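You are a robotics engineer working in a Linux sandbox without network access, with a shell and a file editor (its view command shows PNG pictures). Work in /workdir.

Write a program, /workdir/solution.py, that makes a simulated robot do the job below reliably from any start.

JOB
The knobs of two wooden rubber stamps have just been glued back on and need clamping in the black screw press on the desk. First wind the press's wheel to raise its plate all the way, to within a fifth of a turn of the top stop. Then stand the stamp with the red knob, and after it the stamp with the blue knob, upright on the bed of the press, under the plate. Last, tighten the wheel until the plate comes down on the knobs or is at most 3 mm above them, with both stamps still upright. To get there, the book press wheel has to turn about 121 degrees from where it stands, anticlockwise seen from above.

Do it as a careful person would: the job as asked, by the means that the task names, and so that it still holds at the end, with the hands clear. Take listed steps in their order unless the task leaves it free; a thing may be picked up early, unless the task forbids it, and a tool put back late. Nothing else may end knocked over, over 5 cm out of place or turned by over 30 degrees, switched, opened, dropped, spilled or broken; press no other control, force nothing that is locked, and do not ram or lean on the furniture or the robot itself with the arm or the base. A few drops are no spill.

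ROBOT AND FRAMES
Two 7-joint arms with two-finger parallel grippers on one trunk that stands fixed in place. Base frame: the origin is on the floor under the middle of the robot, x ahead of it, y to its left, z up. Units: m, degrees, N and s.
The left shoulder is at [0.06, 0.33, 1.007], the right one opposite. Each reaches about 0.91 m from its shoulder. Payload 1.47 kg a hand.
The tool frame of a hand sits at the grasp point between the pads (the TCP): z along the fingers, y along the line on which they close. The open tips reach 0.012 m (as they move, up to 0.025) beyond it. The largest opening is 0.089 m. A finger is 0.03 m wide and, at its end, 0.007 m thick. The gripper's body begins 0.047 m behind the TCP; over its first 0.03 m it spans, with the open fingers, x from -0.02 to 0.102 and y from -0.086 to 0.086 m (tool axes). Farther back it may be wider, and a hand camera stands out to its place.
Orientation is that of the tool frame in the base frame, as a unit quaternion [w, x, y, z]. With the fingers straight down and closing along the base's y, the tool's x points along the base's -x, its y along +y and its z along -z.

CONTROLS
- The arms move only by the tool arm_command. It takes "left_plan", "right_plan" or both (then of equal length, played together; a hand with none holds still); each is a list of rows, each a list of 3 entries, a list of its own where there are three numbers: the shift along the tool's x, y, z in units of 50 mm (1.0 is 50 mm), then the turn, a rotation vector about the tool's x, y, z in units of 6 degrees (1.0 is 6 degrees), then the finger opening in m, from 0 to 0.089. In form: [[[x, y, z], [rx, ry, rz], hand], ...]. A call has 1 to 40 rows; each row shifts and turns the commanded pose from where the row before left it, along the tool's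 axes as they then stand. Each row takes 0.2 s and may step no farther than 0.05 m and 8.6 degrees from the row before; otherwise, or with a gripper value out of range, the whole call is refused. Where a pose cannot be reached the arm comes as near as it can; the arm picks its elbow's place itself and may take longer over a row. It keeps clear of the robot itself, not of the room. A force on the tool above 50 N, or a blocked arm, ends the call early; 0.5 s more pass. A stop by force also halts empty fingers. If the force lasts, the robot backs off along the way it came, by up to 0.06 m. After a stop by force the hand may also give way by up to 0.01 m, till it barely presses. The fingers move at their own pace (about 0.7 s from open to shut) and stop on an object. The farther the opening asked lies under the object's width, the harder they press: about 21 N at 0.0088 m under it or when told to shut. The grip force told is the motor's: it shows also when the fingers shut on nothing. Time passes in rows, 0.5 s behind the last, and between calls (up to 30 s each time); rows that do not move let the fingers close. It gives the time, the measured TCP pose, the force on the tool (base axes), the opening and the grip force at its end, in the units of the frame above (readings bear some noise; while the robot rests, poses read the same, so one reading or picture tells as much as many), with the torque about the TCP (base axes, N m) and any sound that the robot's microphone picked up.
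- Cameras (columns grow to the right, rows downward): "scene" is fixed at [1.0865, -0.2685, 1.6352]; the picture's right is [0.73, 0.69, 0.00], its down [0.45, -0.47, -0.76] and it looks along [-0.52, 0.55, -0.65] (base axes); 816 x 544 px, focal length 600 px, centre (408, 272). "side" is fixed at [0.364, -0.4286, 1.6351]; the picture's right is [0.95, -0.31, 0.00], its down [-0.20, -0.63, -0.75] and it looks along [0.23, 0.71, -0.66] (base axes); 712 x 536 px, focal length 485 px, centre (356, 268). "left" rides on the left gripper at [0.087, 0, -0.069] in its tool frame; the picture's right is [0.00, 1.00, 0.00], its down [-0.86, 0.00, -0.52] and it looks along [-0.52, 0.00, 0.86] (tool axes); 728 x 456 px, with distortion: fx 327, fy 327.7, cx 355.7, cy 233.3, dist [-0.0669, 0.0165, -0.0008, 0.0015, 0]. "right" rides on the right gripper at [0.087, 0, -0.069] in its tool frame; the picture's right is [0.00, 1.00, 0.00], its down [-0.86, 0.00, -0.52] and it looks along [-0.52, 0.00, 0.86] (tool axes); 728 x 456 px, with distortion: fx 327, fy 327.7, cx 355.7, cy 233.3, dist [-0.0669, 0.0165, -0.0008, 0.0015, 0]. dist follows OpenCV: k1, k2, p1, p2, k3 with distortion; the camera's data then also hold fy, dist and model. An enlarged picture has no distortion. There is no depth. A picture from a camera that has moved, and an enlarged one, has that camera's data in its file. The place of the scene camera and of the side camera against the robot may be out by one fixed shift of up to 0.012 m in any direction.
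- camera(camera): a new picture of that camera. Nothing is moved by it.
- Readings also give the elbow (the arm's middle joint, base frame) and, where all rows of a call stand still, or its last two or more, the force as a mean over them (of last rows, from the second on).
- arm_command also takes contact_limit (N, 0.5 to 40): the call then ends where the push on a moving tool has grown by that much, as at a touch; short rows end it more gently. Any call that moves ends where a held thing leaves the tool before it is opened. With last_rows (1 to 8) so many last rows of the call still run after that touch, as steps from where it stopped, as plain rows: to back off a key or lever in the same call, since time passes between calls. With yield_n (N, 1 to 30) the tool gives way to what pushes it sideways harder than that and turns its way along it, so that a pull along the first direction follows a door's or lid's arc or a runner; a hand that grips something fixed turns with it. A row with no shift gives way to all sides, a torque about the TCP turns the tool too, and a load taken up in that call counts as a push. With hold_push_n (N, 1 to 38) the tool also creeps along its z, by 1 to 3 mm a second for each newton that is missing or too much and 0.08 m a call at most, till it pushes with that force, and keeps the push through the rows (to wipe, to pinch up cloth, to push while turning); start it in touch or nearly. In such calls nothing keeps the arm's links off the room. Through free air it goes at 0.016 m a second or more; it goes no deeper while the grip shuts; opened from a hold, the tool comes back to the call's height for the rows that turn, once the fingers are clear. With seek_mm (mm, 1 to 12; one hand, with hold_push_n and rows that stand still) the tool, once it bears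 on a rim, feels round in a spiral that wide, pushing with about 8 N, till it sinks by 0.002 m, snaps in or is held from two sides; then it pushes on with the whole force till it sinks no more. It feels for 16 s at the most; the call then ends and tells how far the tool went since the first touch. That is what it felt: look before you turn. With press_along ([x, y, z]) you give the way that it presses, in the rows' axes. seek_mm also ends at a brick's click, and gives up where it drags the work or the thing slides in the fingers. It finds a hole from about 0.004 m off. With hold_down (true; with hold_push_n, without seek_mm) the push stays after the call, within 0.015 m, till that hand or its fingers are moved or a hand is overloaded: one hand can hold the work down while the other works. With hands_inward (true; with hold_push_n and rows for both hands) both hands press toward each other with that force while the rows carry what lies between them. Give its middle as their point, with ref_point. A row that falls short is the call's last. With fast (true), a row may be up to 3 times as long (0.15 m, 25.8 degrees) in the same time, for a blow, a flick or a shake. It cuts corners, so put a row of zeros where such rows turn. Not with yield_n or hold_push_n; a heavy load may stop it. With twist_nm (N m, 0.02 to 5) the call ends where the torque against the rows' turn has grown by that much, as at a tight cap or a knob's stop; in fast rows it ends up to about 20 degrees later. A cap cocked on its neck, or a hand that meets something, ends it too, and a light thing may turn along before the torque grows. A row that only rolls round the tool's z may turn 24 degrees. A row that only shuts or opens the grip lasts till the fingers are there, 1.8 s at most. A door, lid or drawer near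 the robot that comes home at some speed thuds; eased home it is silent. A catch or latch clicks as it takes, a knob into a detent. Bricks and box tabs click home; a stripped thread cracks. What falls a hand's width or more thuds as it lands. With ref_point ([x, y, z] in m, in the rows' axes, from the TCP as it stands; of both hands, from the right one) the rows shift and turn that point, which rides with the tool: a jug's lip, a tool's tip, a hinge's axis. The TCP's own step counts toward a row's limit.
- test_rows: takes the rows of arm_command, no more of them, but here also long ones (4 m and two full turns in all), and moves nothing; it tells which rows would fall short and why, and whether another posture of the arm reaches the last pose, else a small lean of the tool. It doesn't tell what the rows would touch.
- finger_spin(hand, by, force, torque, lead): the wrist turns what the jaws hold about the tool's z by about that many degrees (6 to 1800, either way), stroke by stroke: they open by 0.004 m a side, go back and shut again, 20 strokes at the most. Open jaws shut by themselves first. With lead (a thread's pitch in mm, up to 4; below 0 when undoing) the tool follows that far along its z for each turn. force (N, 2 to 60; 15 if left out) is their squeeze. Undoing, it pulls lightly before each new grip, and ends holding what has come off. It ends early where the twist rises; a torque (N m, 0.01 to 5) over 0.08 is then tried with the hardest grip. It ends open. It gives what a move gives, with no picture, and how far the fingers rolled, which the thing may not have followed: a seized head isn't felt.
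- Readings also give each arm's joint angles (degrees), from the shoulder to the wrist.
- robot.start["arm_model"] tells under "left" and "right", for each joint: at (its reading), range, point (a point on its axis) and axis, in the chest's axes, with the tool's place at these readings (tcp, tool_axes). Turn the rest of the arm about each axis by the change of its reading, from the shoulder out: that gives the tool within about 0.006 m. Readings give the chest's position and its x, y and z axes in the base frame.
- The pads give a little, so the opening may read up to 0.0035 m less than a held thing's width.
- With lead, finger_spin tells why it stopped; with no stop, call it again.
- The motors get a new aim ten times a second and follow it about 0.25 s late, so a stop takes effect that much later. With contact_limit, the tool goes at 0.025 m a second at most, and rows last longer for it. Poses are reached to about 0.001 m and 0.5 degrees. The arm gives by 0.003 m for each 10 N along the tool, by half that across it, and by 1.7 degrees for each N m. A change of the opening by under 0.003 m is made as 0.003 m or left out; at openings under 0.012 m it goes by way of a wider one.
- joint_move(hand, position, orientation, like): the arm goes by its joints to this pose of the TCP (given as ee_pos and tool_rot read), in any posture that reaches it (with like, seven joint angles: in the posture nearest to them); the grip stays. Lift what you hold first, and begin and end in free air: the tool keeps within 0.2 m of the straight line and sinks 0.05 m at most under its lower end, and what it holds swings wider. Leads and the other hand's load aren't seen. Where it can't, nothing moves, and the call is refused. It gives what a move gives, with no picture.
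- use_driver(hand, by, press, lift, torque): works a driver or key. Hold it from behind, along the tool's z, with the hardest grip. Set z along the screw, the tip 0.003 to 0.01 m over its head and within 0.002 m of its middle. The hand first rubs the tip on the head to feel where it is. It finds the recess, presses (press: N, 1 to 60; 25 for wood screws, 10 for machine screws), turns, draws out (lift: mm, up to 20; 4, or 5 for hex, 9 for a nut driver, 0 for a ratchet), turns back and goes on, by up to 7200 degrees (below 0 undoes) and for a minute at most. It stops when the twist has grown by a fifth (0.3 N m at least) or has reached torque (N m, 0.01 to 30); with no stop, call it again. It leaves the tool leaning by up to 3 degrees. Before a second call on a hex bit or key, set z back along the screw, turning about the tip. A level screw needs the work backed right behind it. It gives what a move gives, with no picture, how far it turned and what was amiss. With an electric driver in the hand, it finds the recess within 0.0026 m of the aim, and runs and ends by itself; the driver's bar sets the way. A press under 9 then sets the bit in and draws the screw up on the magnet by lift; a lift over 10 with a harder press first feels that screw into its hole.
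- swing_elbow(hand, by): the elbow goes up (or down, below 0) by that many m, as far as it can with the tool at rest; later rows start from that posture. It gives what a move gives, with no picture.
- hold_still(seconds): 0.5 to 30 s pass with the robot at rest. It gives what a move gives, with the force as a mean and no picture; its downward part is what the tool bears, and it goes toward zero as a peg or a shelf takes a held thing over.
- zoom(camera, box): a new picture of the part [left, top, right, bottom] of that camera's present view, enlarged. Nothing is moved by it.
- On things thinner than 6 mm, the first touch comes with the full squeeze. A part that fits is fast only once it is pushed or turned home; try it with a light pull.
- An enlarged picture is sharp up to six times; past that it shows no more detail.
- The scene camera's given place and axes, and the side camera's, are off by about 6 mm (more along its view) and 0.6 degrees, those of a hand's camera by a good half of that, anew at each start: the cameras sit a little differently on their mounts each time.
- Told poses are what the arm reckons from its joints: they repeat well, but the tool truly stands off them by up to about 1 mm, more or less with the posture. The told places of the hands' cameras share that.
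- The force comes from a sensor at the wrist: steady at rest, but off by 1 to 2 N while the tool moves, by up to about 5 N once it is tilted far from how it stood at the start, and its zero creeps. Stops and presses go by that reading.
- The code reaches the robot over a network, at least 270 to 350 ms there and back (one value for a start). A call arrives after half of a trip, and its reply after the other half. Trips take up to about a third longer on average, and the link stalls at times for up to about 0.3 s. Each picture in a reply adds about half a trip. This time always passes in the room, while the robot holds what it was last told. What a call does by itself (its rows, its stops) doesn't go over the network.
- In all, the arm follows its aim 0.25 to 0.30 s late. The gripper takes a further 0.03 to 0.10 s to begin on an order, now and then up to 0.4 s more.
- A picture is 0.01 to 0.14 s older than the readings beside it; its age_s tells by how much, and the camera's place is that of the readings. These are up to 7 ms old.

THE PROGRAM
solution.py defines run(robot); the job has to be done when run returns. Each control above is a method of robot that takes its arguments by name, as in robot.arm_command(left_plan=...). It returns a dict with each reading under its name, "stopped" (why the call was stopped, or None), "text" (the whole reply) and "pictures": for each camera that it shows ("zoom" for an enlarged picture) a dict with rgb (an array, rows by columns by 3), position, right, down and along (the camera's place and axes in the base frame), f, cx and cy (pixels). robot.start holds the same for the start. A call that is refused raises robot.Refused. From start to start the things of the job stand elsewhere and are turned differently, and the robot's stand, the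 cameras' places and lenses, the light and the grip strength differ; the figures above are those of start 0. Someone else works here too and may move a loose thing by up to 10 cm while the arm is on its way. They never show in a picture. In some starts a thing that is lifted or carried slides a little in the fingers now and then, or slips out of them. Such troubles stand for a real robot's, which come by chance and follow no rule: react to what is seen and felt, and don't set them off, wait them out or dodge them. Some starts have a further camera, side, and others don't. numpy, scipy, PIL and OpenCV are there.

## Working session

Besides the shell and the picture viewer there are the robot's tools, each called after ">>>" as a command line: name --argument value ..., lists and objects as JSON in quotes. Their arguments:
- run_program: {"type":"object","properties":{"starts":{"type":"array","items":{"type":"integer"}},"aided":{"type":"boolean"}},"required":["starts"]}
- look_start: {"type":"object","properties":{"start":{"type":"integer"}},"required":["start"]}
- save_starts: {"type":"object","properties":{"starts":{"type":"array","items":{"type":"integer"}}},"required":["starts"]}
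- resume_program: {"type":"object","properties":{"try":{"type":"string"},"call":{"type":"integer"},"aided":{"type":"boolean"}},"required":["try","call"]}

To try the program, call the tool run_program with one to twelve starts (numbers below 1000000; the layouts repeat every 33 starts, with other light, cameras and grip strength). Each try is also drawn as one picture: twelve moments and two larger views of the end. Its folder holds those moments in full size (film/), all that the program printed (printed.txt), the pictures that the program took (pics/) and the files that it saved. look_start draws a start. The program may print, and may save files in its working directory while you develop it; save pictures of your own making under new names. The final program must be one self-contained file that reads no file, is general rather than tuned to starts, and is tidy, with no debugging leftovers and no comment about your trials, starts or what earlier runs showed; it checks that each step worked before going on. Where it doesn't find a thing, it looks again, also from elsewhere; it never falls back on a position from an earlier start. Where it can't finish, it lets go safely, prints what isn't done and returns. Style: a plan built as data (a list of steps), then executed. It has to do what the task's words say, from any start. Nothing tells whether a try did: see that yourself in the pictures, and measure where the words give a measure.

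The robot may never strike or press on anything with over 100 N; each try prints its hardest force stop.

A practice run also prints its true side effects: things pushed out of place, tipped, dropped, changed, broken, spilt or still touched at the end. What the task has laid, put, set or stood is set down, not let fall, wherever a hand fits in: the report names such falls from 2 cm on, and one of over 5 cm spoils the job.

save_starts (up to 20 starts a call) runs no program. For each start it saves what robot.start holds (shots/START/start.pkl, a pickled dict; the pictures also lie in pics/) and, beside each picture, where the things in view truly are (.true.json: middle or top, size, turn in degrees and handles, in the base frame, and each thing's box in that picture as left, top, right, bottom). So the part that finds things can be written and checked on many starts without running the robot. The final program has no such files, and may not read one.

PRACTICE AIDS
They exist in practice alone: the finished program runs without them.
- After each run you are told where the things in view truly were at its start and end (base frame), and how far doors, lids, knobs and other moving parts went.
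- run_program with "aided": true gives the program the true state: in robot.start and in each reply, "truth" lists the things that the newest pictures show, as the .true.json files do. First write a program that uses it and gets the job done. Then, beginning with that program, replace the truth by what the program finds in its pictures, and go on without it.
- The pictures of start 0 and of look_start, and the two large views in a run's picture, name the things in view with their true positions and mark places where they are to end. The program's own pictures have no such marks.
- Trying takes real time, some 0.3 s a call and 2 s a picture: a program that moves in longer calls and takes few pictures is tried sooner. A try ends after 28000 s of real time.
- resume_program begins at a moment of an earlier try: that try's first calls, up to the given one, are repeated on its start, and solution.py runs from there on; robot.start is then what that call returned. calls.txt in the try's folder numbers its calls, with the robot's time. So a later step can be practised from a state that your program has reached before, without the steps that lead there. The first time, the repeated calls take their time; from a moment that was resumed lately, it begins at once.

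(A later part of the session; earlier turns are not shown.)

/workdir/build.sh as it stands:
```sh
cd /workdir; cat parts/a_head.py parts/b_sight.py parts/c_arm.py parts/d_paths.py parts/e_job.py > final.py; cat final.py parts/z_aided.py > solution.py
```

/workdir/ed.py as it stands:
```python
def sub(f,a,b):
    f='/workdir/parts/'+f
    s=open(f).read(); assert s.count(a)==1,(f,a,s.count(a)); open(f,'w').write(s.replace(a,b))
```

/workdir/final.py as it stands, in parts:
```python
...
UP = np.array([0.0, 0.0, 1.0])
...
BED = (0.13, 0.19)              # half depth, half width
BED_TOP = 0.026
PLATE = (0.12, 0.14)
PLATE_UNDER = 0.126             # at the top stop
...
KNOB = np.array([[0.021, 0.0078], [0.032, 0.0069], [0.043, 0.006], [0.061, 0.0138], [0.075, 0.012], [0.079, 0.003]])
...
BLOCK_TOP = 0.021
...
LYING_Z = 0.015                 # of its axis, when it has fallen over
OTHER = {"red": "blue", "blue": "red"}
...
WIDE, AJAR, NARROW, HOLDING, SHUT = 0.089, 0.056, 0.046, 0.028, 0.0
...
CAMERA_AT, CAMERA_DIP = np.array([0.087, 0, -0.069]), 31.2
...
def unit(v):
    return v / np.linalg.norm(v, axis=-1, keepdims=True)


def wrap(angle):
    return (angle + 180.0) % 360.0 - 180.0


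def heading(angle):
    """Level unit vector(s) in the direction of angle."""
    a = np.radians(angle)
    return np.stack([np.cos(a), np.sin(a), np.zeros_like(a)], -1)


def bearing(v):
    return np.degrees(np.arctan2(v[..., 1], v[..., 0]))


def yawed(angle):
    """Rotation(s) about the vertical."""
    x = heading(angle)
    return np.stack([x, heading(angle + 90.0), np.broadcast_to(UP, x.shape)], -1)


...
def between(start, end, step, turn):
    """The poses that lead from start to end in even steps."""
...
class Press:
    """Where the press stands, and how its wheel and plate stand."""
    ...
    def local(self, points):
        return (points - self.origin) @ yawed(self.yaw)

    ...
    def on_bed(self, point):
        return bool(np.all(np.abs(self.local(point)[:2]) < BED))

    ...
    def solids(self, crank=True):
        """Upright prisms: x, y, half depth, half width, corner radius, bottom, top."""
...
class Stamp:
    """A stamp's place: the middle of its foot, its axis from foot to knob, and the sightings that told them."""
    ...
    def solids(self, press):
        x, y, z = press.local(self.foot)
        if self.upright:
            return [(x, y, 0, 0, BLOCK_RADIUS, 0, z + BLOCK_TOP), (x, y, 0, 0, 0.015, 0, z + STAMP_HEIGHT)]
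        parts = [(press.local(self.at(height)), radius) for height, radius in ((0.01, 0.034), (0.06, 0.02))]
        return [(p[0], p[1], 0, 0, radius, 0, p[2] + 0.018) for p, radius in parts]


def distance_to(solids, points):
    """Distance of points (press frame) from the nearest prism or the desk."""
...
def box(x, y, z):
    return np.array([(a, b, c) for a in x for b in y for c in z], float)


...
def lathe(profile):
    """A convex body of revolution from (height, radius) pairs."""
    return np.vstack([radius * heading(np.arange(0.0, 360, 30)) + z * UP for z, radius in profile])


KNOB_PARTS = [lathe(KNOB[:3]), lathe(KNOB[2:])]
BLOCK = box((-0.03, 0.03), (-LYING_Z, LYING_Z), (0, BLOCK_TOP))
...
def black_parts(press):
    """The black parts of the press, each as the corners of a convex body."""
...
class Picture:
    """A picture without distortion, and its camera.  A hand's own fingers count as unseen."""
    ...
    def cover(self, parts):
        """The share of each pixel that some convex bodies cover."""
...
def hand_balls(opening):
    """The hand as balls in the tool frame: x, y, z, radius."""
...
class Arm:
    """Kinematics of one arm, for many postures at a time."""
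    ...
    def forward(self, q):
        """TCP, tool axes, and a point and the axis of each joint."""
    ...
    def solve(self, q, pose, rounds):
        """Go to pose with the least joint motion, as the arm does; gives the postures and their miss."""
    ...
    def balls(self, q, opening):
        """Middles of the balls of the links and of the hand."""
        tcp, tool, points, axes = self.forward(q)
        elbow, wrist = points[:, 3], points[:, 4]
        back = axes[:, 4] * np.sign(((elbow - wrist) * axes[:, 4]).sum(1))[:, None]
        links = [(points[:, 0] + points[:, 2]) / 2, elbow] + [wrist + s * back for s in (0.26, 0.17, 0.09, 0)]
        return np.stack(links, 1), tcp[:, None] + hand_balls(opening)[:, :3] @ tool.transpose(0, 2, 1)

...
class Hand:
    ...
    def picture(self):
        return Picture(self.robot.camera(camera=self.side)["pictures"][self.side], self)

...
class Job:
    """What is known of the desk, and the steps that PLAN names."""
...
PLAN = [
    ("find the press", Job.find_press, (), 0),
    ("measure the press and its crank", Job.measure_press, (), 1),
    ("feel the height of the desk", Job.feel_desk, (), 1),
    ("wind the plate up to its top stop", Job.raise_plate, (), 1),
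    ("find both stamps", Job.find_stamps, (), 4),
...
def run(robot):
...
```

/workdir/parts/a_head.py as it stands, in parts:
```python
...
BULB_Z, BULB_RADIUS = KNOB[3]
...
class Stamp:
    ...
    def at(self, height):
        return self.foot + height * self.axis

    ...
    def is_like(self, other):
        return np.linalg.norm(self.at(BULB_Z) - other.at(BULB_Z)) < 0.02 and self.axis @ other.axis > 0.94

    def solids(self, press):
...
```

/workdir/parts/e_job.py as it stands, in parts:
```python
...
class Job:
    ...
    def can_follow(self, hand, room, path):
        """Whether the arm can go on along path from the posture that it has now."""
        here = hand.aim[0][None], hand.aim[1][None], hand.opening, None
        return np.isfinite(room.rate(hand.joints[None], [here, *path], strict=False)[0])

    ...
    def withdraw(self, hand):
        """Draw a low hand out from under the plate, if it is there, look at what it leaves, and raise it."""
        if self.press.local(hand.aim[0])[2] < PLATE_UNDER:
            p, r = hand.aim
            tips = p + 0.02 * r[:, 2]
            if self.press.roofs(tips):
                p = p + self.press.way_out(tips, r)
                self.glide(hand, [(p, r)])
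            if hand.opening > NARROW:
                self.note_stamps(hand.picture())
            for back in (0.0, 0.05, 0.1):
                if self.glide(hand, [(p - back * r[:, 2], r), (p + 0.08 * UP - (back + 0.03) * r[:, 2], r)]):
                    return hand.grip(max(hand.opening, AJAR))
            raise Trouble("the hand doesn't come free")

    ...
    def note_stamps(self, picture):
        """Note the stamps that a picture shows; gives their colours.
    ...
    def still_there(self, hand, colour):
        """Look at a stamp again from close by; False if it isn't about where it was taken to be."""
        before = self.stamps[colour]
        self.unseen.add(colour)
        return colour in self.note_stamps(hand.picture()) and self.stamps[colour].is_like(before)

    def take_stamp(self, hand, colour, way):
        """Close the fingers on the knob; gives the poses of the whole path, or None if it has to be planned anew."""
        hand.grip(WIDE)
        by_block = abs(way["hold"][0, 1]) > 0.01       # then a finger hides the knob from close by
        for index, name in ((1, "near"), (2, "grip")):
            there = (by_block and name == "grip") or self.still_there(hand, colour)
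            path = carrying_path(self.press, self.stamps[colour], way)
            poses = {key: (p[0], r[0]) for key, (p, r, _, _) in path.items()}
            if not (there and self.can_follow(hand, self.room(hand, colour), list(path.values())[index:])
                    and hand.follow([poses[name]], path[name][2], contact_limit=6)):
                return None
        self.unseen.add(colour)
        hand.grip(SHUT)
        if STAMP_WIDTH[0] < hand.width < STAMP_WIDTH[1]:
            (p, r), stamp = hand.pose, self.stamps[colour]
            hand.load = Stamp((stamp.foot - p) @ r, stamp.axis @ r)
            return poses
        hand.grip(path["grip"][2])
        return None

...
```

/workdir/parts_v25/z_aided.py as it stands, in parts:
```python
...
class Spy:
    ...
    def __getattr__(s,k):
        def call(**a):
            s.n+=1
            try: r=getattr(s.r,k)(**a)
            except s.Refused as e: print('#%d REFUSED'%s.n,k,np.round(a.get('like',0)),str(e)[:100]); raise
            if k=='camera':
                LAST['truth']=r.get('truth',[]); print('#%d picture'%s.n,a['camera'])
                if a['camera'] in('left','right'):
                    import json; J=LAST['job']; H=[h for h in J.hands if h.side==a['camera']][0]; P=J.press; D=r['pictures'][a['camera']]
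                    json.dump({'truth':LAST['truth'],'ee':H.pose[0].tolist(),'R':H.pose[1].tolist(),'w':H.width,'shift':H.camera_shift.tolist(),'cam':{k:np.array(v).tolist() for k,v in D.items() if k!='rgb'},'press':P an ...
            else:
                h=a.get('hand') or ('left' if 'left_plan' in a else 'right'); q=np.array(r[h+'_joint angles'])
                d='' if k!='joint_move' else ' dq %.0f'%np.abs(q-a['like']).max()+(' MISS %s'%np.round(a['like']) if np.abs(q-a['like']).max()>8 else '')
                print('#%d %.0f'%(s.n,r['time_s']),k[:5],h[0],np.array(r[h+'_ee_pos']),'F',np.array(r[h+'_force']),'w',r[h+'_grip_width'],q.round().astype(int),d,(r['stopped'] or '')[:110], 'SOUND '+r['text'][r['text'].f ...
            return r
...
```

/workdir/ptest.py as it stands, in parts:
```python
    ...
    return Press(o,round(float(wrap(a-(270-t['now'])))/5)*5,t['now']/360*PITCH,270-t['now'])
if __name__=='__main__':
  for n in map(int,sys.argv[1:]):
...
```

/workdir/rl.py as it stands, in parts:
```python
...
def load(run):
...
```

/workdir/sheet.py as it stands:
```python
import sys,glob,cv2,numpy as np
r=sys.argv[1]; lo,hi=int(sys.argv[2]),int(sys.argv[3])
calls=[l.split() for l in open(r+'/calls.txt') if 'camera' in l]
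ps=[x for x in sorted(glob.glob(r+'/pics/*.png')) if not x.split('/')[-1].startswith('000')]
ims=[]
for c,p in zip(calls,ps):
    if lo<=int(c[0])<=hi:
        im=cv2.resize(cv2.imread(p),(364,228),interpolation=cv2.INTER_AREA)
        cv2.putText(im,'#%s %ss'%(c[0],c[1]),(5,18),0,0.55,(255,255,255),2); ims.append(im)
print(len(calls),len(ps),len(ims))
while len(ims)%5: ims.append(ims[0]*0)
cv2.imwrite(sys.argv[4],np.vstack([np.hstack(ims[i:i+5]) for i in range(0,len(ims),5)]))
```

```bash
cd /workdir && grep -n 'WAY ways_into\|WAY ways_over' runs/031_start214/log.txt | head -3 | cut -c1-60; awk '/WAY ways_into/{f=1} f' runs/031_start214/log.txt | grep -v 'joint l\|ROUTE' | cut -c1-260; python3 sheet.py runs/031_start214 75 130 view/b.png
```

```text
128:  WAY ways_into_press [0.01] 1.8s None
129:  WAY ways_into_press [0.036] 0.7s ({'grasp': [0.941, 0.
168:  WAY ways_over_desk right 0.6s ({'grasp': [0.865, -0.01
  WAY ways_into_press [0.01] 1.8s None
  WAY ways_into_press [0.036] 0.7s ({'grasp': [0.941, 0.0, -0.338], 'azimuth': 9.805, 'end': [0.0, 0.0, 1.0], 'spot': [-0.081, 0.059, 0.026], 'height': 0.036, 'hold': [0.0, 0.0, 0.011], 'via': [-0.18, -0.026, 0.0]}, array([ 65.,  60.,  -7.,  72.,  99., -59., -
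#85 picture left
  STAMP red (array([-0.169, -0.385,  0.   ]), array([0., 0., 1.])) ('true', [0.625, -0.075, 0.8], 0, 'err [-0.2  1.5  0.2]')
  STAMP blue None ('true', [0.548, 0.122, 0.8], 0, '')
#86 153 arm_c l [ 0.6147 -0.0752  0.8612] F [-0.6  0.3 -0.3] w 0.0554 [ 62  68  -7  63  97 -57 -54]   
#87 picture left
  STAMP red (array([-0.169, -0.386,  0.   ]), array([0., 0., 1.])) ('true', [0.625, -0.075, 0.8], 0, 'err [0.3 1.1 0.2]')
  STAMP blue None ('true', [0.548, 0.122, 0.8], 0, '')
#88 156 arm_c l [ 0.6147 -0.0754  0.8166] F [-0.7  0.2 -0.1] w 0.0554 [ 61  75  -7  59  96 -57 -50]   
#89 157 arm_c l [ 0.615  -0.0754  0.8159] F [-0.6  0.6 -0.2] w 0.0274 [ 61  75  -7  59  96 -57 -50]   
#90 picture left
  HELD 0.0913 (0, array([-11.6,   1.2,  14.7]))
#91 160 arm_c l [ 0.615  -0.0752  0.8514] F [-0.7  0.1 -1. ] w 0.0274 [ 61  69  -7  63  96 -57 -52]   
#92 picture left
  HELD 0.0913 (0, array([-11.1,   1.5,  14.5]))
#93 165 arm_c l [0.5982 0.3289 0.8516] F [-0.2  0.5 -0.7] w 0.0 [ 28  40 -26 146   7 -71  18]  stopped in row 21 (left hand): the held thing left the tool; the commanded pose is now the measured one 
#94 167 arm_c l [0.5704 0.3262 0.9418] F [-0.7  0.4 -0.5] w 0.0 [ 34  16 -30 157   8 -60   7]   
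#95 168 arm_c l [0.5704 0.3262 0.9418] F [-0.7  0.4 -0.3] w 0.0562 [ 34  16 -30 157   8 -60   7]   
  WAY   0.0s ({'tcp': [0.535, 0.311, 0.893]}, array([ 49.,   5., -27., 153.,  55., -30., -23.]))
#99 174 arm_c l [0.5354 0.3111 0.8931] F [-0.4  0.  -0.2] w 0.0889 [ 50   6 -28 153  54 -30 -22]   
#100 picture left
  STAMP red (array([-0.194,  0.   ,  0.013]), array([-0.02,  1.  ,  0.01])) ('true', [0.596, 0.348, 0.775], 91, 'err [-0.8  3.6 -1.2]')
  STAMP blue None ('true', [0.548, 0.122, 0.8], 0, '')
  WAY   0.0s ({'tcp': [0.475, 0.114, 0.893]}, array([ 70.,  14., -16., 135.,  99., -37., -47.]))
#103 picture left
  STAMP red (array([-0.189,  0.004,  0.007]), array([-0.11,  0.99,  0.11])) ('true', [0.596, 0.348, 0.775], 91, 'err [ 0.2  7.2 -3.3]')
  STAMP blue (array([-0.243, -0.187,  0.   ]), array([0., 0., 1.])) ('true', [0.548, 0.122, 0.8], 0, 'err [0.6 2.  0.2]')
  WAY ways_over_desk right 0.6s ({'grasp': [0.865, -0.016, -0.502], 'hold': [0.0, 0.0, 0.017], 'azimuth': 93.811, 'slant': [0.693, 0.371], 'end': [0.0, 0.0, 1.0], 'spot': [-0.182, 0.045, 0.0], 'height': 0.037, 'via': [-0.191, 0.056, 0.0]}, array([ -71.,   30.,
#112 picture left
  STAMP red (array([-0.191, -0.001,  0.014]), array([ 0.,  1., -0.])) ('true', [0.596, 0.348, 0.775], 91, 'err [ 2.4  2.1 -0.9]')
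  STAMP blue None ('true', [0.548, 0.122, 0.8], 0, '')
#113 197 arm_c l [0.5981 0.3873 0.8168] F [-0.3  0.3  0.1] w 0.0457 [ -58   42   49  105   -1   52 -105]   
#114 picture left
  STAMP red (array([-0.205,  0.118,  0.   ]), array([0., 0., 1.])) ('true', [0.581, 0.433, 0.775], 91, 'err [ 2.2 -4.  25.2]')
  STAMP blue None ('true', [0.548, 0.122, 0.8], 0, '')
#115 203 arm_c l [0.5972 0.4018 0.9232] F [-0.1  0.1  0.1] w 0.0457 [ -63   33   54   99    4   66 -104]   
#116 204 arm_c l [0.5971 0.4017 0.9231] F [-0.1  0.6  0. ] w 0.0554 [ -63   33   54   99    4   66 -104]   
  WAY ways_into_press [0.01] 0.5s ({'grasp': [0.964, 0.0, -0.266], 'azimuth': 4.723, 'end': [0.0, 0.0, 1.0], 'spot': [-0.077, 0.069, 0.026], 'height': 0.01, 'hold': [0.0, 0.0, 0.011], 'via': [-0.2, 0.108, 0.0]}, array([-84.,  67.,  72., 160.,  -0., -73., -65.]
#127 220 arm_c l [0.5338 0.4245 0.9007] F [-0.4  0.2 -0.3] w 0.0889 [-83  63  69 160  -2 -73 -60]   
#128 picture left
  STAMP red (array([-0.21 ,  0.086,  0.015]), array([ 0.01,  1.  , -0.03])) ('true', [0.581, 0.433, 0.775], 91, 'err [-2.4  3.7 -0.4]')
  STAMP blue None ('true', [0.548, 0.122, 0.8], 0, '')
22 22 11
```

View /workdir/view/b.png

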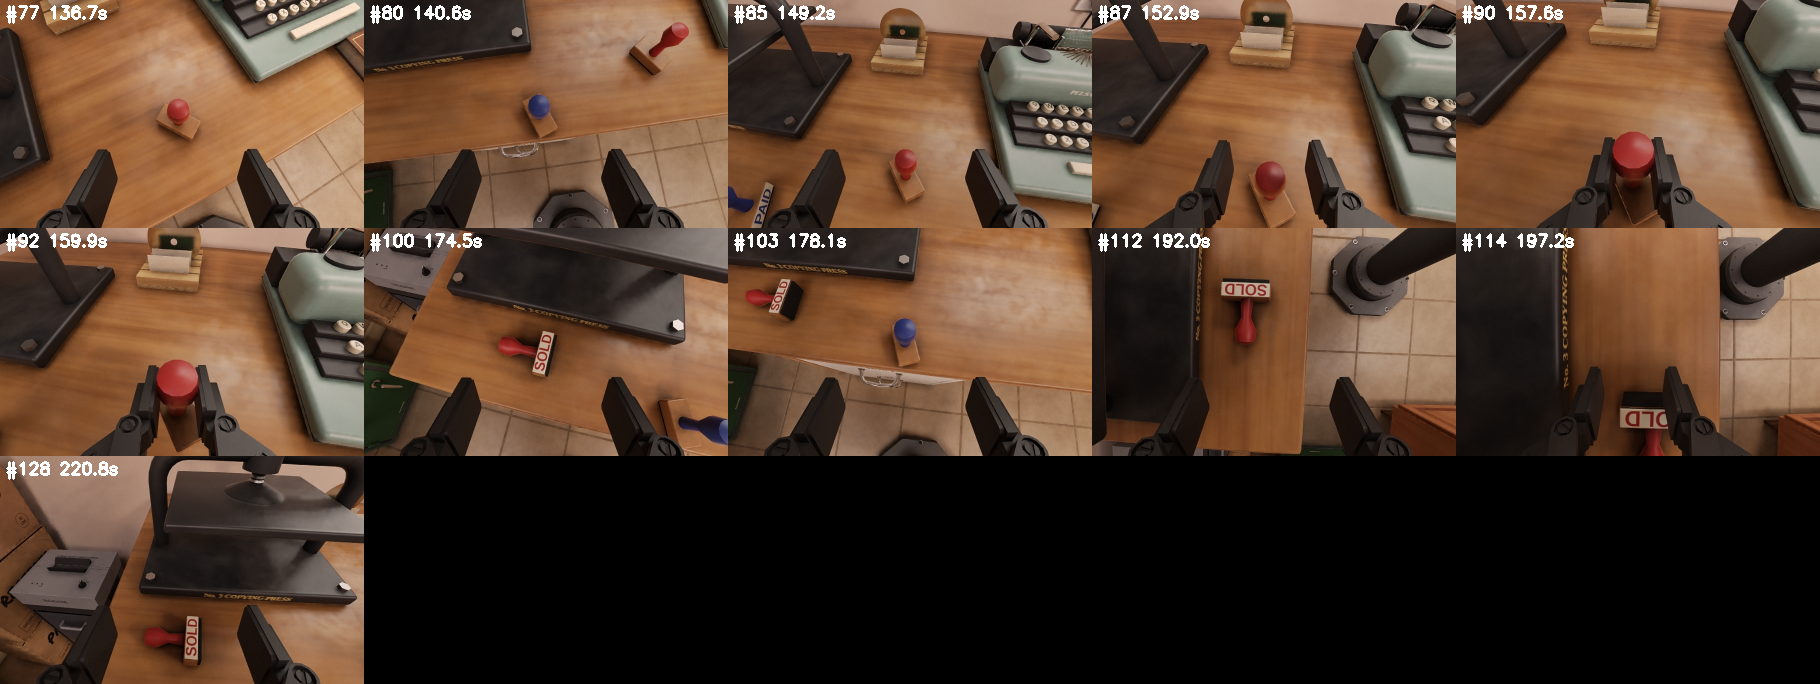

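```bash
cd /workdir && cat > e4.py <<'EOF'
from ed import sub
sub('a_head.py','''        return np.linalg.norm(self.at(BULB_Z) - other.at(BULB_Z)) < 0.02 and self.axis @ other.axis > 0.94
''','''        near = np.linalg.norm(self.at(BULB_Z) - other.at(BULB_Z)) < 0.02
        return near and self.axis @ other.axis > 0.94 and self.upright == other.upright
''')
sub('e_job.py','''        """Look at a stamp again from close by; False if it isn't about where it was taken to be."""
''','''        """Look at a stamp again from close by; unless it is about where it was, it has to be looked for."""
''')
sub('e_job.py','''        return colour in self.note_stamps(hand.picture()) and self.stamps[colour].is_like(before)
''','''        self.note_stamps(hand.picture())
        if not self.stamps[colour].is_like(before):
            self.unseen.add(colour)
        return colour not in self.unseen
''')
sub('e_job.py','''            there = (by_block and name == "grip") or self.still_there(hand, colour)
''','''            if not ((by_block and name == "grip") or self.still_there(hand, colour)):
                return None
''')
sub('e_job.py','''            if not (there and self.can_follow(hand''','''            if not (self.can_follow(hand''')
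EOF
python3 e4.py && sh build.sh && cp final.py solution.py && sed -n '/def still_there/,/def carry/p' final.py; ls shots | head -3; python3 - <<'EOF'
import pickle,json
s=pickle.load(open('/workdir/shots/0/start.pkl','rb')); print(list(s)); print({k:(v if k!='rgb' else v.shape) for k,v in s['pictures']['scene'].items()})
EOF
ls shots/0 shots/0/pics; head -c 700 shots/0/pics/*scene.true.json; cat mc.py | head -40
```

```text
    def still_there(self, hand, colour):
        """Look at a stamp again from close by; unless it is about where it was, it has to be looked for."""
        before = self.stamps[colour]
        self.unseen.add(colour)
        self.note_stamps(hand.picture())
        if not self.stamps[colour].is_like(before):
            self.unseen.add(colour)
        return colour not in self.unseen

    def take_stamp(self, hand, colour, way):
        """Close the fingers on the knob; gives the poses of the whole path, or None if it has to be planned anew."""
        hand.grip(WIDE)
        by_block = abs(way["hold"][0, 1]) > 0.01       # then a finger hides the knob from close by
        for index, name in ((1, "near"), (2, "grip")):
            if not ((by_block and name == "grip") or self.still_there(hand, colour)):
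                return None
            path = carrying_path(self.press, self.stamps[colour], way)
            poses = {key: (p[0], r[0]) for key, (p, r, _, _) in path.items()}
            if not (self.can_follow(hand, self.room(hand, colour), list(path.values())[index:])
                    and hand.follow([poses[name]], path[name][2], contact_limit=6)):
                return None
        self.unseen.add(colour)
        hand.grip(SHUT)
        if STAMP_WIDTH[0] < hand.width < STAMP_WIDTH[1]:
            (p, r), stamp = hand.pose, self.stamps[colour]
            hand.load = Stamp((stamp.foot - p) @ r, stamp.axis @ r)
            return poses
        hand.grip(path["grip"][2])
        return None

    def carry(self, hand, colour, poses):
0
1
10
['stopped', 'text', 'time_s', 'left_ee_pos', 'left_tool_rot', 'left_force', 'left_torque', 'left_grip_width', 'left_gripper_force', 'left_joint angles', 'left_elbow', 'right_ee_pos', 'right_tool_rot', 'right_force', 'right_torque', 'right_grip_width', 'right_gripper_force', 'right_joint angles', 'right_elbow', 'chest position', 'chest axes', 'pictures', 'arm_model']
{'position': array([ 1.0865, -0.2685,  1.6352]), 'right': array([0.7253, 0.6884, 0.    ]), 'down': array([ 0.4505, -0.4746, -0.7562]), 'along': array([-0.5206,  0.5485, -0.6544]), 'f': 600.4, 'cx': 408.0, 'cy': 272.0, 'age_s': 0.031, 'rgb': (544, 816, 3)}
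shots/0:
pics
start.pkl

shots/0/pics:
000_left.json
000_left.png
000_left.true.json
000_right.json
000_right.png
000_right.true.json
000_scene.json
000_scene.png
000_scene.true.json
000_side.json
000_side.png
000_side.true.json
{"time_s": 0.0, "things": [{"name": "book press wheel", "centre": [0.786, 0.365, 1.046], "handles": [[0.72, 0.445, 1.096]], "moves": "turns", "axis": [0.0, 0.0, -1.0], "pivot": [0.79, 0.36, 1.051], "now": 140.5, "shut_open": [0.0, 1425.0], "box": [477, 206, 644, 354]}, {"name": "sold stamp", "centre": [0.59, -0.075, 0.8], "size": [0.06, 0.03, 0.08], "yaw": 127.0, "tilt": 0, "foot_top_z": [0.76, 0.84], "box": [244, 480, 276, 532]}, {"name": "paid stamp", "centre": [0.63, 0.17, 0.8], "size": [0.06, 0.03, 0.08], "yaw": -64.0, "tilt": 0, "foot_top_z": [0.76, 0.84], "box": [379, 396, 406, 444]}]}"""Monte Carlo of carry planning: python mc.py fallen|moved seed count"""
from ptest import *
import final
np.set_printoptions(precision=3,suppress=True,linewidth=200)
mode,seed,N=sys.argv[1],int(sys.argv[2]),int(sys.argv[3]); rng=np.random.default_rng(seed)
def park(self,hand): hand.joints=np.array([15*np.sign(hand.arm.shoulder[1]),-30,0,75,0,105,0.])
Job.park=park
_bw=Job.best_way; LOG=[]
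def bw(self,hand,room,ways,*a):
    r=_bw(self,hand,room,ways,*a); LOG.append((hand is self.hands[0],ways.args[-1],r is not None)); return r
Job.best_way=bw
for it in range(N):
    n=int(rng.choice([20,23,30]) if rng.random()<.2 else rng.integers(33)); r=Fake(n); J=Job(r); P=J.press=true_press(r.th['book press wheel']); P.drop=0; P.crank=270.
    J.hands.sort(key=lambda h:np.linalg.norm(h.arm.shoulder-P.origin)); [J.park(h) for h in J.hands]
    for c,nm in(('red','sold stamp'),('blue','paid stamp')): J.stamps[c]=Stamp([*r.th[nm]['centre'][:2],.76])
    c=rng.choice(['red','blue'])
    if c=='blue': J.stamps['red']=Stamp(P.world([-.08,.055,BED_TOP]))
    o=J.stamps[OTHER[c]]; s0=P.local(J.stamps[c].foot)
    while True:
        if mode=='fallen':
            p=s0+(np.array([-.18,rng.uniform(-.07,.07),0])-s0)*(0 if rng.random()<.5 else rng.random()); a=rng.uniform(0,360); ax=heading(a)
            foot=p+ax*rng.uniform(.015,.04)+LYING_Z*UP; st=Stamp(P.world(foot),heading(a+P.yaw)); pts=P.local(st.world(np.vstack([BLOCK,KNOB_PARTS[1]])))
        elif mode=='leaning':
            p=np.array([rng.uniform(-.2,-.14),rng.uniform(-.24,.08),0]); a=rng.uniform(0,360); st=None
            for pitch in range(0,62,2):
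                ax=tool_axes(a,-pitch)[:,2]; foot=p+heading(a)*(.03-LYING_Z*np.sin(np.radians(pitch)))+LYING_Z*np.cos(np.radians(pitch))*UP
                cand=Stamp(P.world(foot),yawed(P.yaw)@ax)
                kn=P.local(cand.world(lathe([(z,np.interp(z,*KNOB.T)) for z in np.arange(.022,.08,.004)]))); bl=P.local(cand.world(BLOCK))
                if not((np.abs(kn[:,:2])<BED).all(1)&(kn[:,2]<BED_TOP)).any(): st=cand; break
            if st is None or pitch==0 or (np.abs(bl[:,:2])<BED).all(1).any(): continue
            if np.hypot(*(np.vstack([kn,bl])-P.local(o.foot)).T[:2]).min()<.03: continue
            break
        else:
            a=rng.uniform(0,360); foot=s0+heading(a)*rng.uniform(.03,.1); st=Stamp(P.world(foot)); pts=P.local(st.world(lathe([(0,.025)])))
        if pts[:,0].min()<-.285 or pts[:,1].min()<-.53 or ((pts[:,0]>-.13)&(np.abs(pts[:,1])<.19)).any() or np.hypot(*(pts-P.local(o.foot)).T[:2]).min()<.022: continue
        break
    J.stamps[c]=st; t=time.time(); steps=[]
    for k in range(6):
        LOG.clear()
        try: col,hand,way,q=J.plan_carry(c)
```

```bash
cd /workdir && cat > fuzz.py <<'EOF'
"""Offline stand-in robot with frequent slips and moves; real planning and real stamp perception on drawn pictures.
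python fuzz.py first count [p_slip p_move]"""
import sys,time,pickle,json,traceback,io,contextlib
import final
from final import *
np.set_printoptions(precision=3,suppress=True,linewidth=200)
P_SLIP,P_MOVE=(float(v) for v in sys.argv[3:5]) if len(sys.argv)>4 else (.3,.2)
COL={'red':(175,40,40),'blue':(45,45,120)}
c_,s_=np.cos(np.radians(CAMERA_DIP)),np.sin(np.radians(CAMERA_DIP)); M=np.array([[0,1,0],[-c_,0,-s_],[-s_,0,c_]])
KP=lathe([(z,np.interp(z,*KNOB.T)) for z in np.arange(.022,.08,.006)])
class Body:
    def __init__(s,foot,R): s.foot,s.R=np.array(foot,float),R
    def pts(s,p): return s.foot+p@s.R.T
    @property
    def st(s): return Stamp(s.foot,s.R[:,2])
class Sim:
    class Refused(Exception): pass
    def __init__(s,n,rng):
        s.rng=rng; s.start=pickle.load(open('shots/%d/start.pkl'%n,'rb')); th={}
        for c in('scene','left','right','side'):
            try: th.update({t['name']:t for t in json.load(open('shots/%d/pics/000_%s.true.json'%(n,c)))['things']})
            except FileNotFoundError: pass
        t=th['book press wheel']; o=np.array(t['pivot'])-[0,0,.291]; a=bearing(np.array(t['handles'][0])-o)
        s.P=Press(o,round(float(wrap(a-(270-t['now'])))/5)*5,0,270.)
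        s.B={c:Body([*th[nm]['centre'][:2],.76],yawed(th[nm]['yaw'])) for c,nm in(('red','sold stamp'),('blue','paid stamp'))}
        s.arm={h:Arm(s.start,h) for h in('left','right')}; s.q={h:np.array(s.start[h+'_joint angles']) for h in s.arm}
        s.aim={h:s.pose(h) for h in s.arm}; s.w={h:WIDE for h in s.arm}; s.held=None; s.ev=[]; s.n=0; s.fate=None; s.armed={}
        s.cam=rng.normal(0,.002,3),Rotation.from_rotvec(rng.normal(0,.004,3)).as_matrix()
    def log(s,*a): s.ev.append('#%d '%s.n+' '.join(str(x) for x in a))
    def pose(s,h): p,r,_,_=s.arm[h].forward(s.q[h][None]); return p[0],r[0]
    def reply(s,stopped=None):
        d={'stopped':stopped}
        for h in s.arm:
            p,r=s.pose(h); x,y,z,w=Rotation.from_matrix(r).as_quat()
            d.update({h+'_ee_pos':p,h+'_tool_rot':[w,x,y,z],h+'_joint angles':s.q[h],h+'_force':[0,0,0],h+'_grip_width':s.w[h]})
        return d
    def floor(s,pts): l=s.P.local(pts); return (l[:,2]-BED_TOP*(np.abs(l[:,:2])<BED).all(1))
    def allpts(s,b): return b.pts(np.vstack([BLOCK,KP]))
    def free(s,c,b):
        l=s.P.local(s.allpts(b)); o=s.P.local(s.allpts(s.B[OTHER[c]]))
        onbed=(np.abs(l[:,:2])<BED).all(1)
        return l[:,0].min()>-.285 and l[:,1].min()>-.53 and l[:,1].max()<.27 and (onbed.all() or not onbed.any()) and l[:,0].max()<.1 and np.linalg.norm(l[:,None,:2]-o[:,:2],axis=2).min()>.012 and np.hypot(l[:,0],np.abs(l[:,1])-.165).min()>.03
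    def settle(s,c,fall,spread=.008):
        b=s.B[c]; mid=b.pts(.02*UP)
        for k in range(3000):
            p=mid+s.rng.normal(0,spread+k*2e-5,3)*(1-UP); a=s.rng.uniform(0,360)
            if fall: ax=heading(a); n=Body([*(p+.01*ax)[:2],.76+LYING_Z],np.stack([np.cross(UP,ax),UP,ax],1))
            else: n=Body([*p[:2],.76],yawed(bearing(b.R[:,0])))
            if s.free(c,n): break
        n.foot[2]+=BED_TOP*s.P.on_bed(n.foot); s.B[c]=n; s.log(c,'FALLEN' if fall else 'stands',s.P.local(n.foot),'az %.0f'%wrap(bearing(n.R[:,2])-s.P.yaw) if fall else '')
    def touch(s,h):
        """knocks; gives a reason to stop"""
        links,hand=s.arm[h].balls(s.q[h][None],s.w[h]); rad=hand_balls(s.w[h])[:,3]
        for c,b in list(s.B.items()):
            if s.held and s.held[0]==c: continue
            d=np.linalg.norm(hand[0][:,None]-s.allpts(b),axis=2)-rad[:,None]
            if s.w[h]<.04: d[[0,1,2,3,12,13,14,15]]=1
            hit=d.min()<-.003
            if s.held: hit|=np.linalg.norm(s.allpts(s.B[s.held[0]])[:,None]-s.allpts(b),axis=2).min()<.004
            if hit and s.n>s.armed.get(('k',c),-1):
                s.armed['k',c]=s.n+1; s.log('KNOCK',c,'ball',d.min(1).argmin(),'%.3f'%d.min(),'held' if s.held else '')
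                if b.st.upright: s.settle(c,True)
        gap=(distance_to(s.P.solids(),s.P.local(hand[0]))-rad).min()
        return gap
    def step(s,h,pose):
        s.q[h]=s.arm[h].solve(s.q[h][None],(pose[0][None],pose[1][None]),4)[0][0]
        if s.held and s.held[1]==h:
            p,r=s.pose(h); b=s.B[s.held[0]]; b.foot,b.R=p+r@s.held[2],r@s.held[3]
    def meddle(s,h):
        p=s.pose(h)[0]
        for c,b in list(s.B.items()):
            near=np.linalg.norm(p-b.foot)<.2
            if near and not s.armed.get(c) and not s.held and not s.P.on_bed(b.foot) and s.rng.random()<P_MOVE and sum('MOVED' in e for e in s.ev)<2: s.armed[c,'due']=s.n+s.rng.integers(0,6)
            s.armed[c]=near
            if s.armed.get((c,'due'),1e9)<=s.n:
                del s.armed[c,'due']
                if s.held or s.P.on_bed(b.foot): continue
                hand=s.arm[h].balls(s.q[h][None],s.w[h])[1][0]; rad=hand_balls(s.w[h])[:,3]
                for _ in range(200):
                    n=Body(b.foot+s.rng.uniform(.04,.1)*heading(s.rng.uniform(0,360)),b.R)
                    if s.free(c,n) and not s.P.on_bed(n.foot) and (np.linalg.norm(hand[:,None]-s.allpts(n),axis=2)-rad[:,None]).min()>.01:
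                        s.B[c]=n; s.log('MOVED',c,s.P.local(b.foot),s.P.local(n.foot)); break
    def fingers(s,h,o):
        p,r=s.pose(h)
        if o==SHUT and not s.held and s.w[h]>0:
            s.w[h]=0.
            for c,b in s.B.items():
                for pts,w in((b.pts(np.outer(np.linspace(.045,.075,7),UP)),.0275),(b.pts(np.array([[x,0,.0105] for x in np.linspace(-.028,.028,9)])),.021)):
                    l=(pts-p)@r; ok=(np.abs(l[:,0])<.014)&(np.abs(l[:,1])<.018)&(l[:,2]>-.015)&(l[:,2]<.024)
                    if ok.any() and not s.held and (w>.025 or abs(r[:,1]@b.R[:,2])>.8):
                        b.foot=b.foot-r[:,1]*l[ok,1].mean(); s.held=[c,h,(b.foot-p)@r,r.T@b.R]; s.w[h]=w
                        s.fate=(s.rng.choice(['slip','slide']),s.rng.integers(1,70)) if s.rng.random()<P_SLIP and sum('SL' in e for e in s.ev)<4 else None
            if not s.held: s.log('empty grip')
        elif o>0:
            s.w[h]=o
            if s.held and s.held[1]==h:
                c=s.held[0]; s.held=None; b=s.B[c]; up=b.R[2,2]; hgt=s.floor(s.allpts(b)).min()
                if hgt>.01: s.log('LET FALL',c,'%.3f'%hgt)
                if up>.9: s.settle(c,False,0)
                elif abs(up)<.5 and abs(b.R[2,0])<.5:
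                    ax=unit(b.R[:,2]*(1-UP)); b.R=np.stack([np.cross(UP,ax),UP,ax],1); b.foot[2]=.76+LYING_Z+BED_TOP*s.P.on_bed(b.foot); s.log(c,'laid',s.P.local(b.foot))
                else: s.settle(c,True)
    def arm_command(s,contact_limit=None,**a):
        s.n+=1; h='left' if 'left_plan' in a else 'right'; s.meddle(h); rows=a[h+'_plan']
        if not 1<=len(rows)<=40 or any(np.linalg.norm(x[0])>1.0001 or np.linalg.norm(x[1])>8.6/6 or not 0<=x[2]<=.089 or not np.isfinite(x[0]+x[1]).all() for x in rows): s.log('REFUSED'); raise s.Refused('rows')
        for sh,tu,o in rows:
            p,r=s.aim[h]; nxt=p+r@np.array(sh)*.05,r@Rotation.from_rotvec(np.radians(6*np.array(tu))).as_matrix(); s.fingers(h,o); s.aim[h]=nxt
            gap=s.touch(h)
            for pose in between((p,r),nxt,.005,3):
                low=s.held and s.floor(s.allpts(s.B[s.held[0]])).min(); q=s.q[h]; before=s.pose(h)
                s.step(h,pose); g=s.touch(h); stop=None
                if g<-.002 and g<gap-1e-4: stop='touch'; s.log('TOUCH' if contact_limit else 'HIT','press/desk %.3f'%g,s.P.local(pose[0]))
                gap=g
                if s.held:
                    now=s.floor(s.allpts(s.B[s.held[0]])).min()
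                    if now<-.002 and now<low-1e-4 and contact_limit: stop='touch'
                    if s.fate and np.linalg.norm(sh)>0 and low>.004:
                        s.fate=s.fate[0],s.fate[1]-1
                        if s.fate[1]==0:
                            kind=s.fate[0]; s.fate=None; c=s.held[0]; s.log(kind.upper(),c,'%.3f'%low)
                            if kind=='slide': s.held[2]=s.held[2]-s.pose(h)[1].T@UP*min(low,s.rng.uniform(.006,.014))
                            else:
                                s.held=None; s.w[h]=0.; s.settle(c,s.B[c].R[2,2]<.9 or s.rng.random()<.25+low*12); s.aim[h]=s.pose(h); s.armed['k',c]=s.n+1; return s.reply('left the tool')
                if stop: s.q[h]=q; s.step(h,before); s.aim[h]=s.pose(h); return s.reply(stop)
        return s.reply()
    def joint_move(s,hand,position,orientation,like):
        s.n+=1; s.meddle(hand)
        for q in np.linspace(s.q[hand],like,5)[1:]:
            s.q[hand]=q
            if s.touch(hand)<-.002: s.log('HIT in joint move')
        s.aim[hand]=s.pose(hand); return s.reply()
    def camera(s,camera):
        s.n+=1
        if camera in s.arm:
            p,r=s.pose(camera); A=r@M.T; d=dict(position=p+r@CAMERA_AT,f=327.,cx=355.7,cy=233.3,rgb=np.zeros((456,728,3),np.uint8)); d['right'],d['down'],d['along']=A.T
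            t=dict(d,position=d['position']+r@s.cam[0]); t['right'],t['down'],t['along']=(A@s.cam[1]).T
        else: d=dict(s.start['pictures'][camera]); t=d
        T=Picture(t); im=np.empty(d['rgb'].shape,np.uint8); im[:]=(165,110,62); parts=black_parts(s.P)
        im[T.cover(parts[:1])>0]=(38,33,32); L=[(np.linalg.norm(x.mean(0)-T.eye),[x],(38,33,32)) for x in parts[1:-1]]
        for c,b in s.B.items():
            above=(T.eye-b.pts(BLOCK_TOP*UP))@b.R[:,2]>0; dist=np.linalg.norm(b.pts(.03*UP)-T.eye)
            L+=[(dist,[b.pts(BLOCK)],(170,115,65)),(dist-.001*(1 if above else -1),[b.pts(k) for k in KNOB_PARTS],COL[c])]
        for _,ps,col in sorted(L,key=lambda x:-x[0]): im[T.cover(ps)>0]=col
        if T.eye[2]>.76+PLATE_UNDER: im[T.cover(parts[-1:])>0]=(38,33,32)
        if camera in s.arm:
            y=s.w[camera]/2; f=np.vstack([box((-.012,.012),(y,y+.007),(.022-.1*y,)),box((-.014,.014),(y,y+.016),(-.02,)),box((-.014,.014),(y,y+.05),(-.05,))])
            im[T.cover([p+f*[1,k,1]@r.T for k in(1,-1)])>0]=(30,27,26)
        d['rgb']=im; s.last=im; return {'pictures':{camera:d}}
def prepare(job):
    S=job.robot; job.press=Press(S.P.origin+S.rng.normal(0,.002,3)*[1,1,.2],S.P.yaw+S.rng.normal(0,.3),0,270.)
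    job.hands.sort(key=lambda h:np.linalg.norm(h.arm.shoulder-S.P.origin))
    for h in job.hands: h.camera_shift=S.cam[0]*.5
    job.stamps={c:Stamp(b.foot+S.rng.normal(0,.006,3)*(1-UP)) for c,b in S.B.items()}
PL=[(w,(lambda job:None) if f in(Job.measure_press,Job.feel_desk,Job.raise_plate,Job.tighten) else prepare if f is Job.find_press else f,a,b) for w,f,a,b in PLAN]; PLAN[:]=PL
if __name__=='__main__':
  for seed in range(int(sys.argv[1]),int(sys.argv[1])+int(sys.argv[2])):
    rng=np.random.default_rng(seed); n=int(rng.choice([20,23,30]) if rng.random()<.2 else rng.integers(33)); S=Sim(n,rng); t0=time.time()
    final.print=lambda *a:S.log('SAYS',*a)
    try: run(S); crash=''
    except Exception: crash='CRASH '+traceback.format_exc()[-700:]
    ok=all(b.R[2,2]>.99 and (np.abs(S.P.local(b.foot)[:2])<np.array(PLATE)-.02).all() for b in S.B.values())
    print('seed',seed,'layout',n,'OK' if ok else 'FAIL','calls',S.n,'%.0fs'%(time.time()-t0),crash); print('   '+' | '.join(S.ev),flush=True)
EOF
OMP_NUM_THREADS=1 timeout 500 python3 fuzz.py 0 4
```

```text
seed 0 layout 16 OK calls 86 9s 
   #24 MOVED red [-0.165 -0.385  0.   ] [-0.188 -0.427  0.   ] | #42 red stands [-0.081  0.051  0.026]  | #68 blue stands [-0.075 -0.064  0.026]  | #86 SAYS Done: both stamps stand under the plate, which is down on their knobs.
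seed 1 layout 24 OK calls 98 7s 
   #37 red stands [-0.078  0.06   0.026]  | #50 MOVED blue [-0.184 -0.379  0.   ] [-0.092 -0.356  0.   ] | #50 empty grip | #69 blue stands [-0.077 -0.06   0.026]  | #98 SAYS Done: both stamps stand under the plate, which is down on their knobs.
seed 2 layout 3 OK calls 107 7s 
   #17 MOVED blue [-0.26  -0.223  0.   ] [-0.245 -0.315  0.   ] | #34 red stands [-0.077  0.035  0.026]  | #73 blue stands [-0.067 -0.09   0.026]  | #107 SAYS Done: both stamps stand under the plate, which is down on their knobs.
seed 3 layout 20 OK calls 96 14s 
   #21 MOVED red [-0.2   -0.248  0.   ] [-0.194 -0.307  0.   ] | #33 MOVED red [-0.194 -0.307  0.   ] [-0.133 -0.32   0.   ] | #59 red stands [-0.068  0.089  0.026]  | #80 blue stands [-0.08  -0.005  0.026]  | #96 SAYS Done: both stamps stand under the plate, which is down on their knobs.
```

```bash
cd /workdir && ls && wc -l final.py parts/*.py fuzz.py && cmp final.py solution.py && echo same
```

```text
__pycache__
build.sh
cam.py
colours.py
cut1.txt
cut2.txt
cuttest.py
diag.py
e1.py
e2.py
e3.py
e4.py
ed.py
f1.txt
f2.txt
final.py
ftest.py
fuzz.py
held.py
jm.py
kin.py
lastpics.py
lib0.py
lint.py
mc.py
mc1.txt
mc2.py
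mc2.txt
mont.py
nulltest.py
ov.py
parts
parts_v15
parts_v22
parts_v25
pics
plantest.py
probe.py
ptest.py
rep30.py
replay.py
replay2.py
rl.py
runs
scat.py
sheet.py
shots
solution.py
start0
stest.py
summ.py
t1.py
t2.py
t3.py
t4.py
t5.py
view
  1401 final.py
   224 parts/a_head.py
   270 parts/b_sight.py
   259 parts/c_arm.py
   173 parts/d_paths.py
   475 parts/e_job.py
    20 parts/x_moved.py
    19 parts/x_probe.py
    30 parts/x_topple.py
    69 parts/z_aided.py
   162 fuzz.py
  3102 total
same
```

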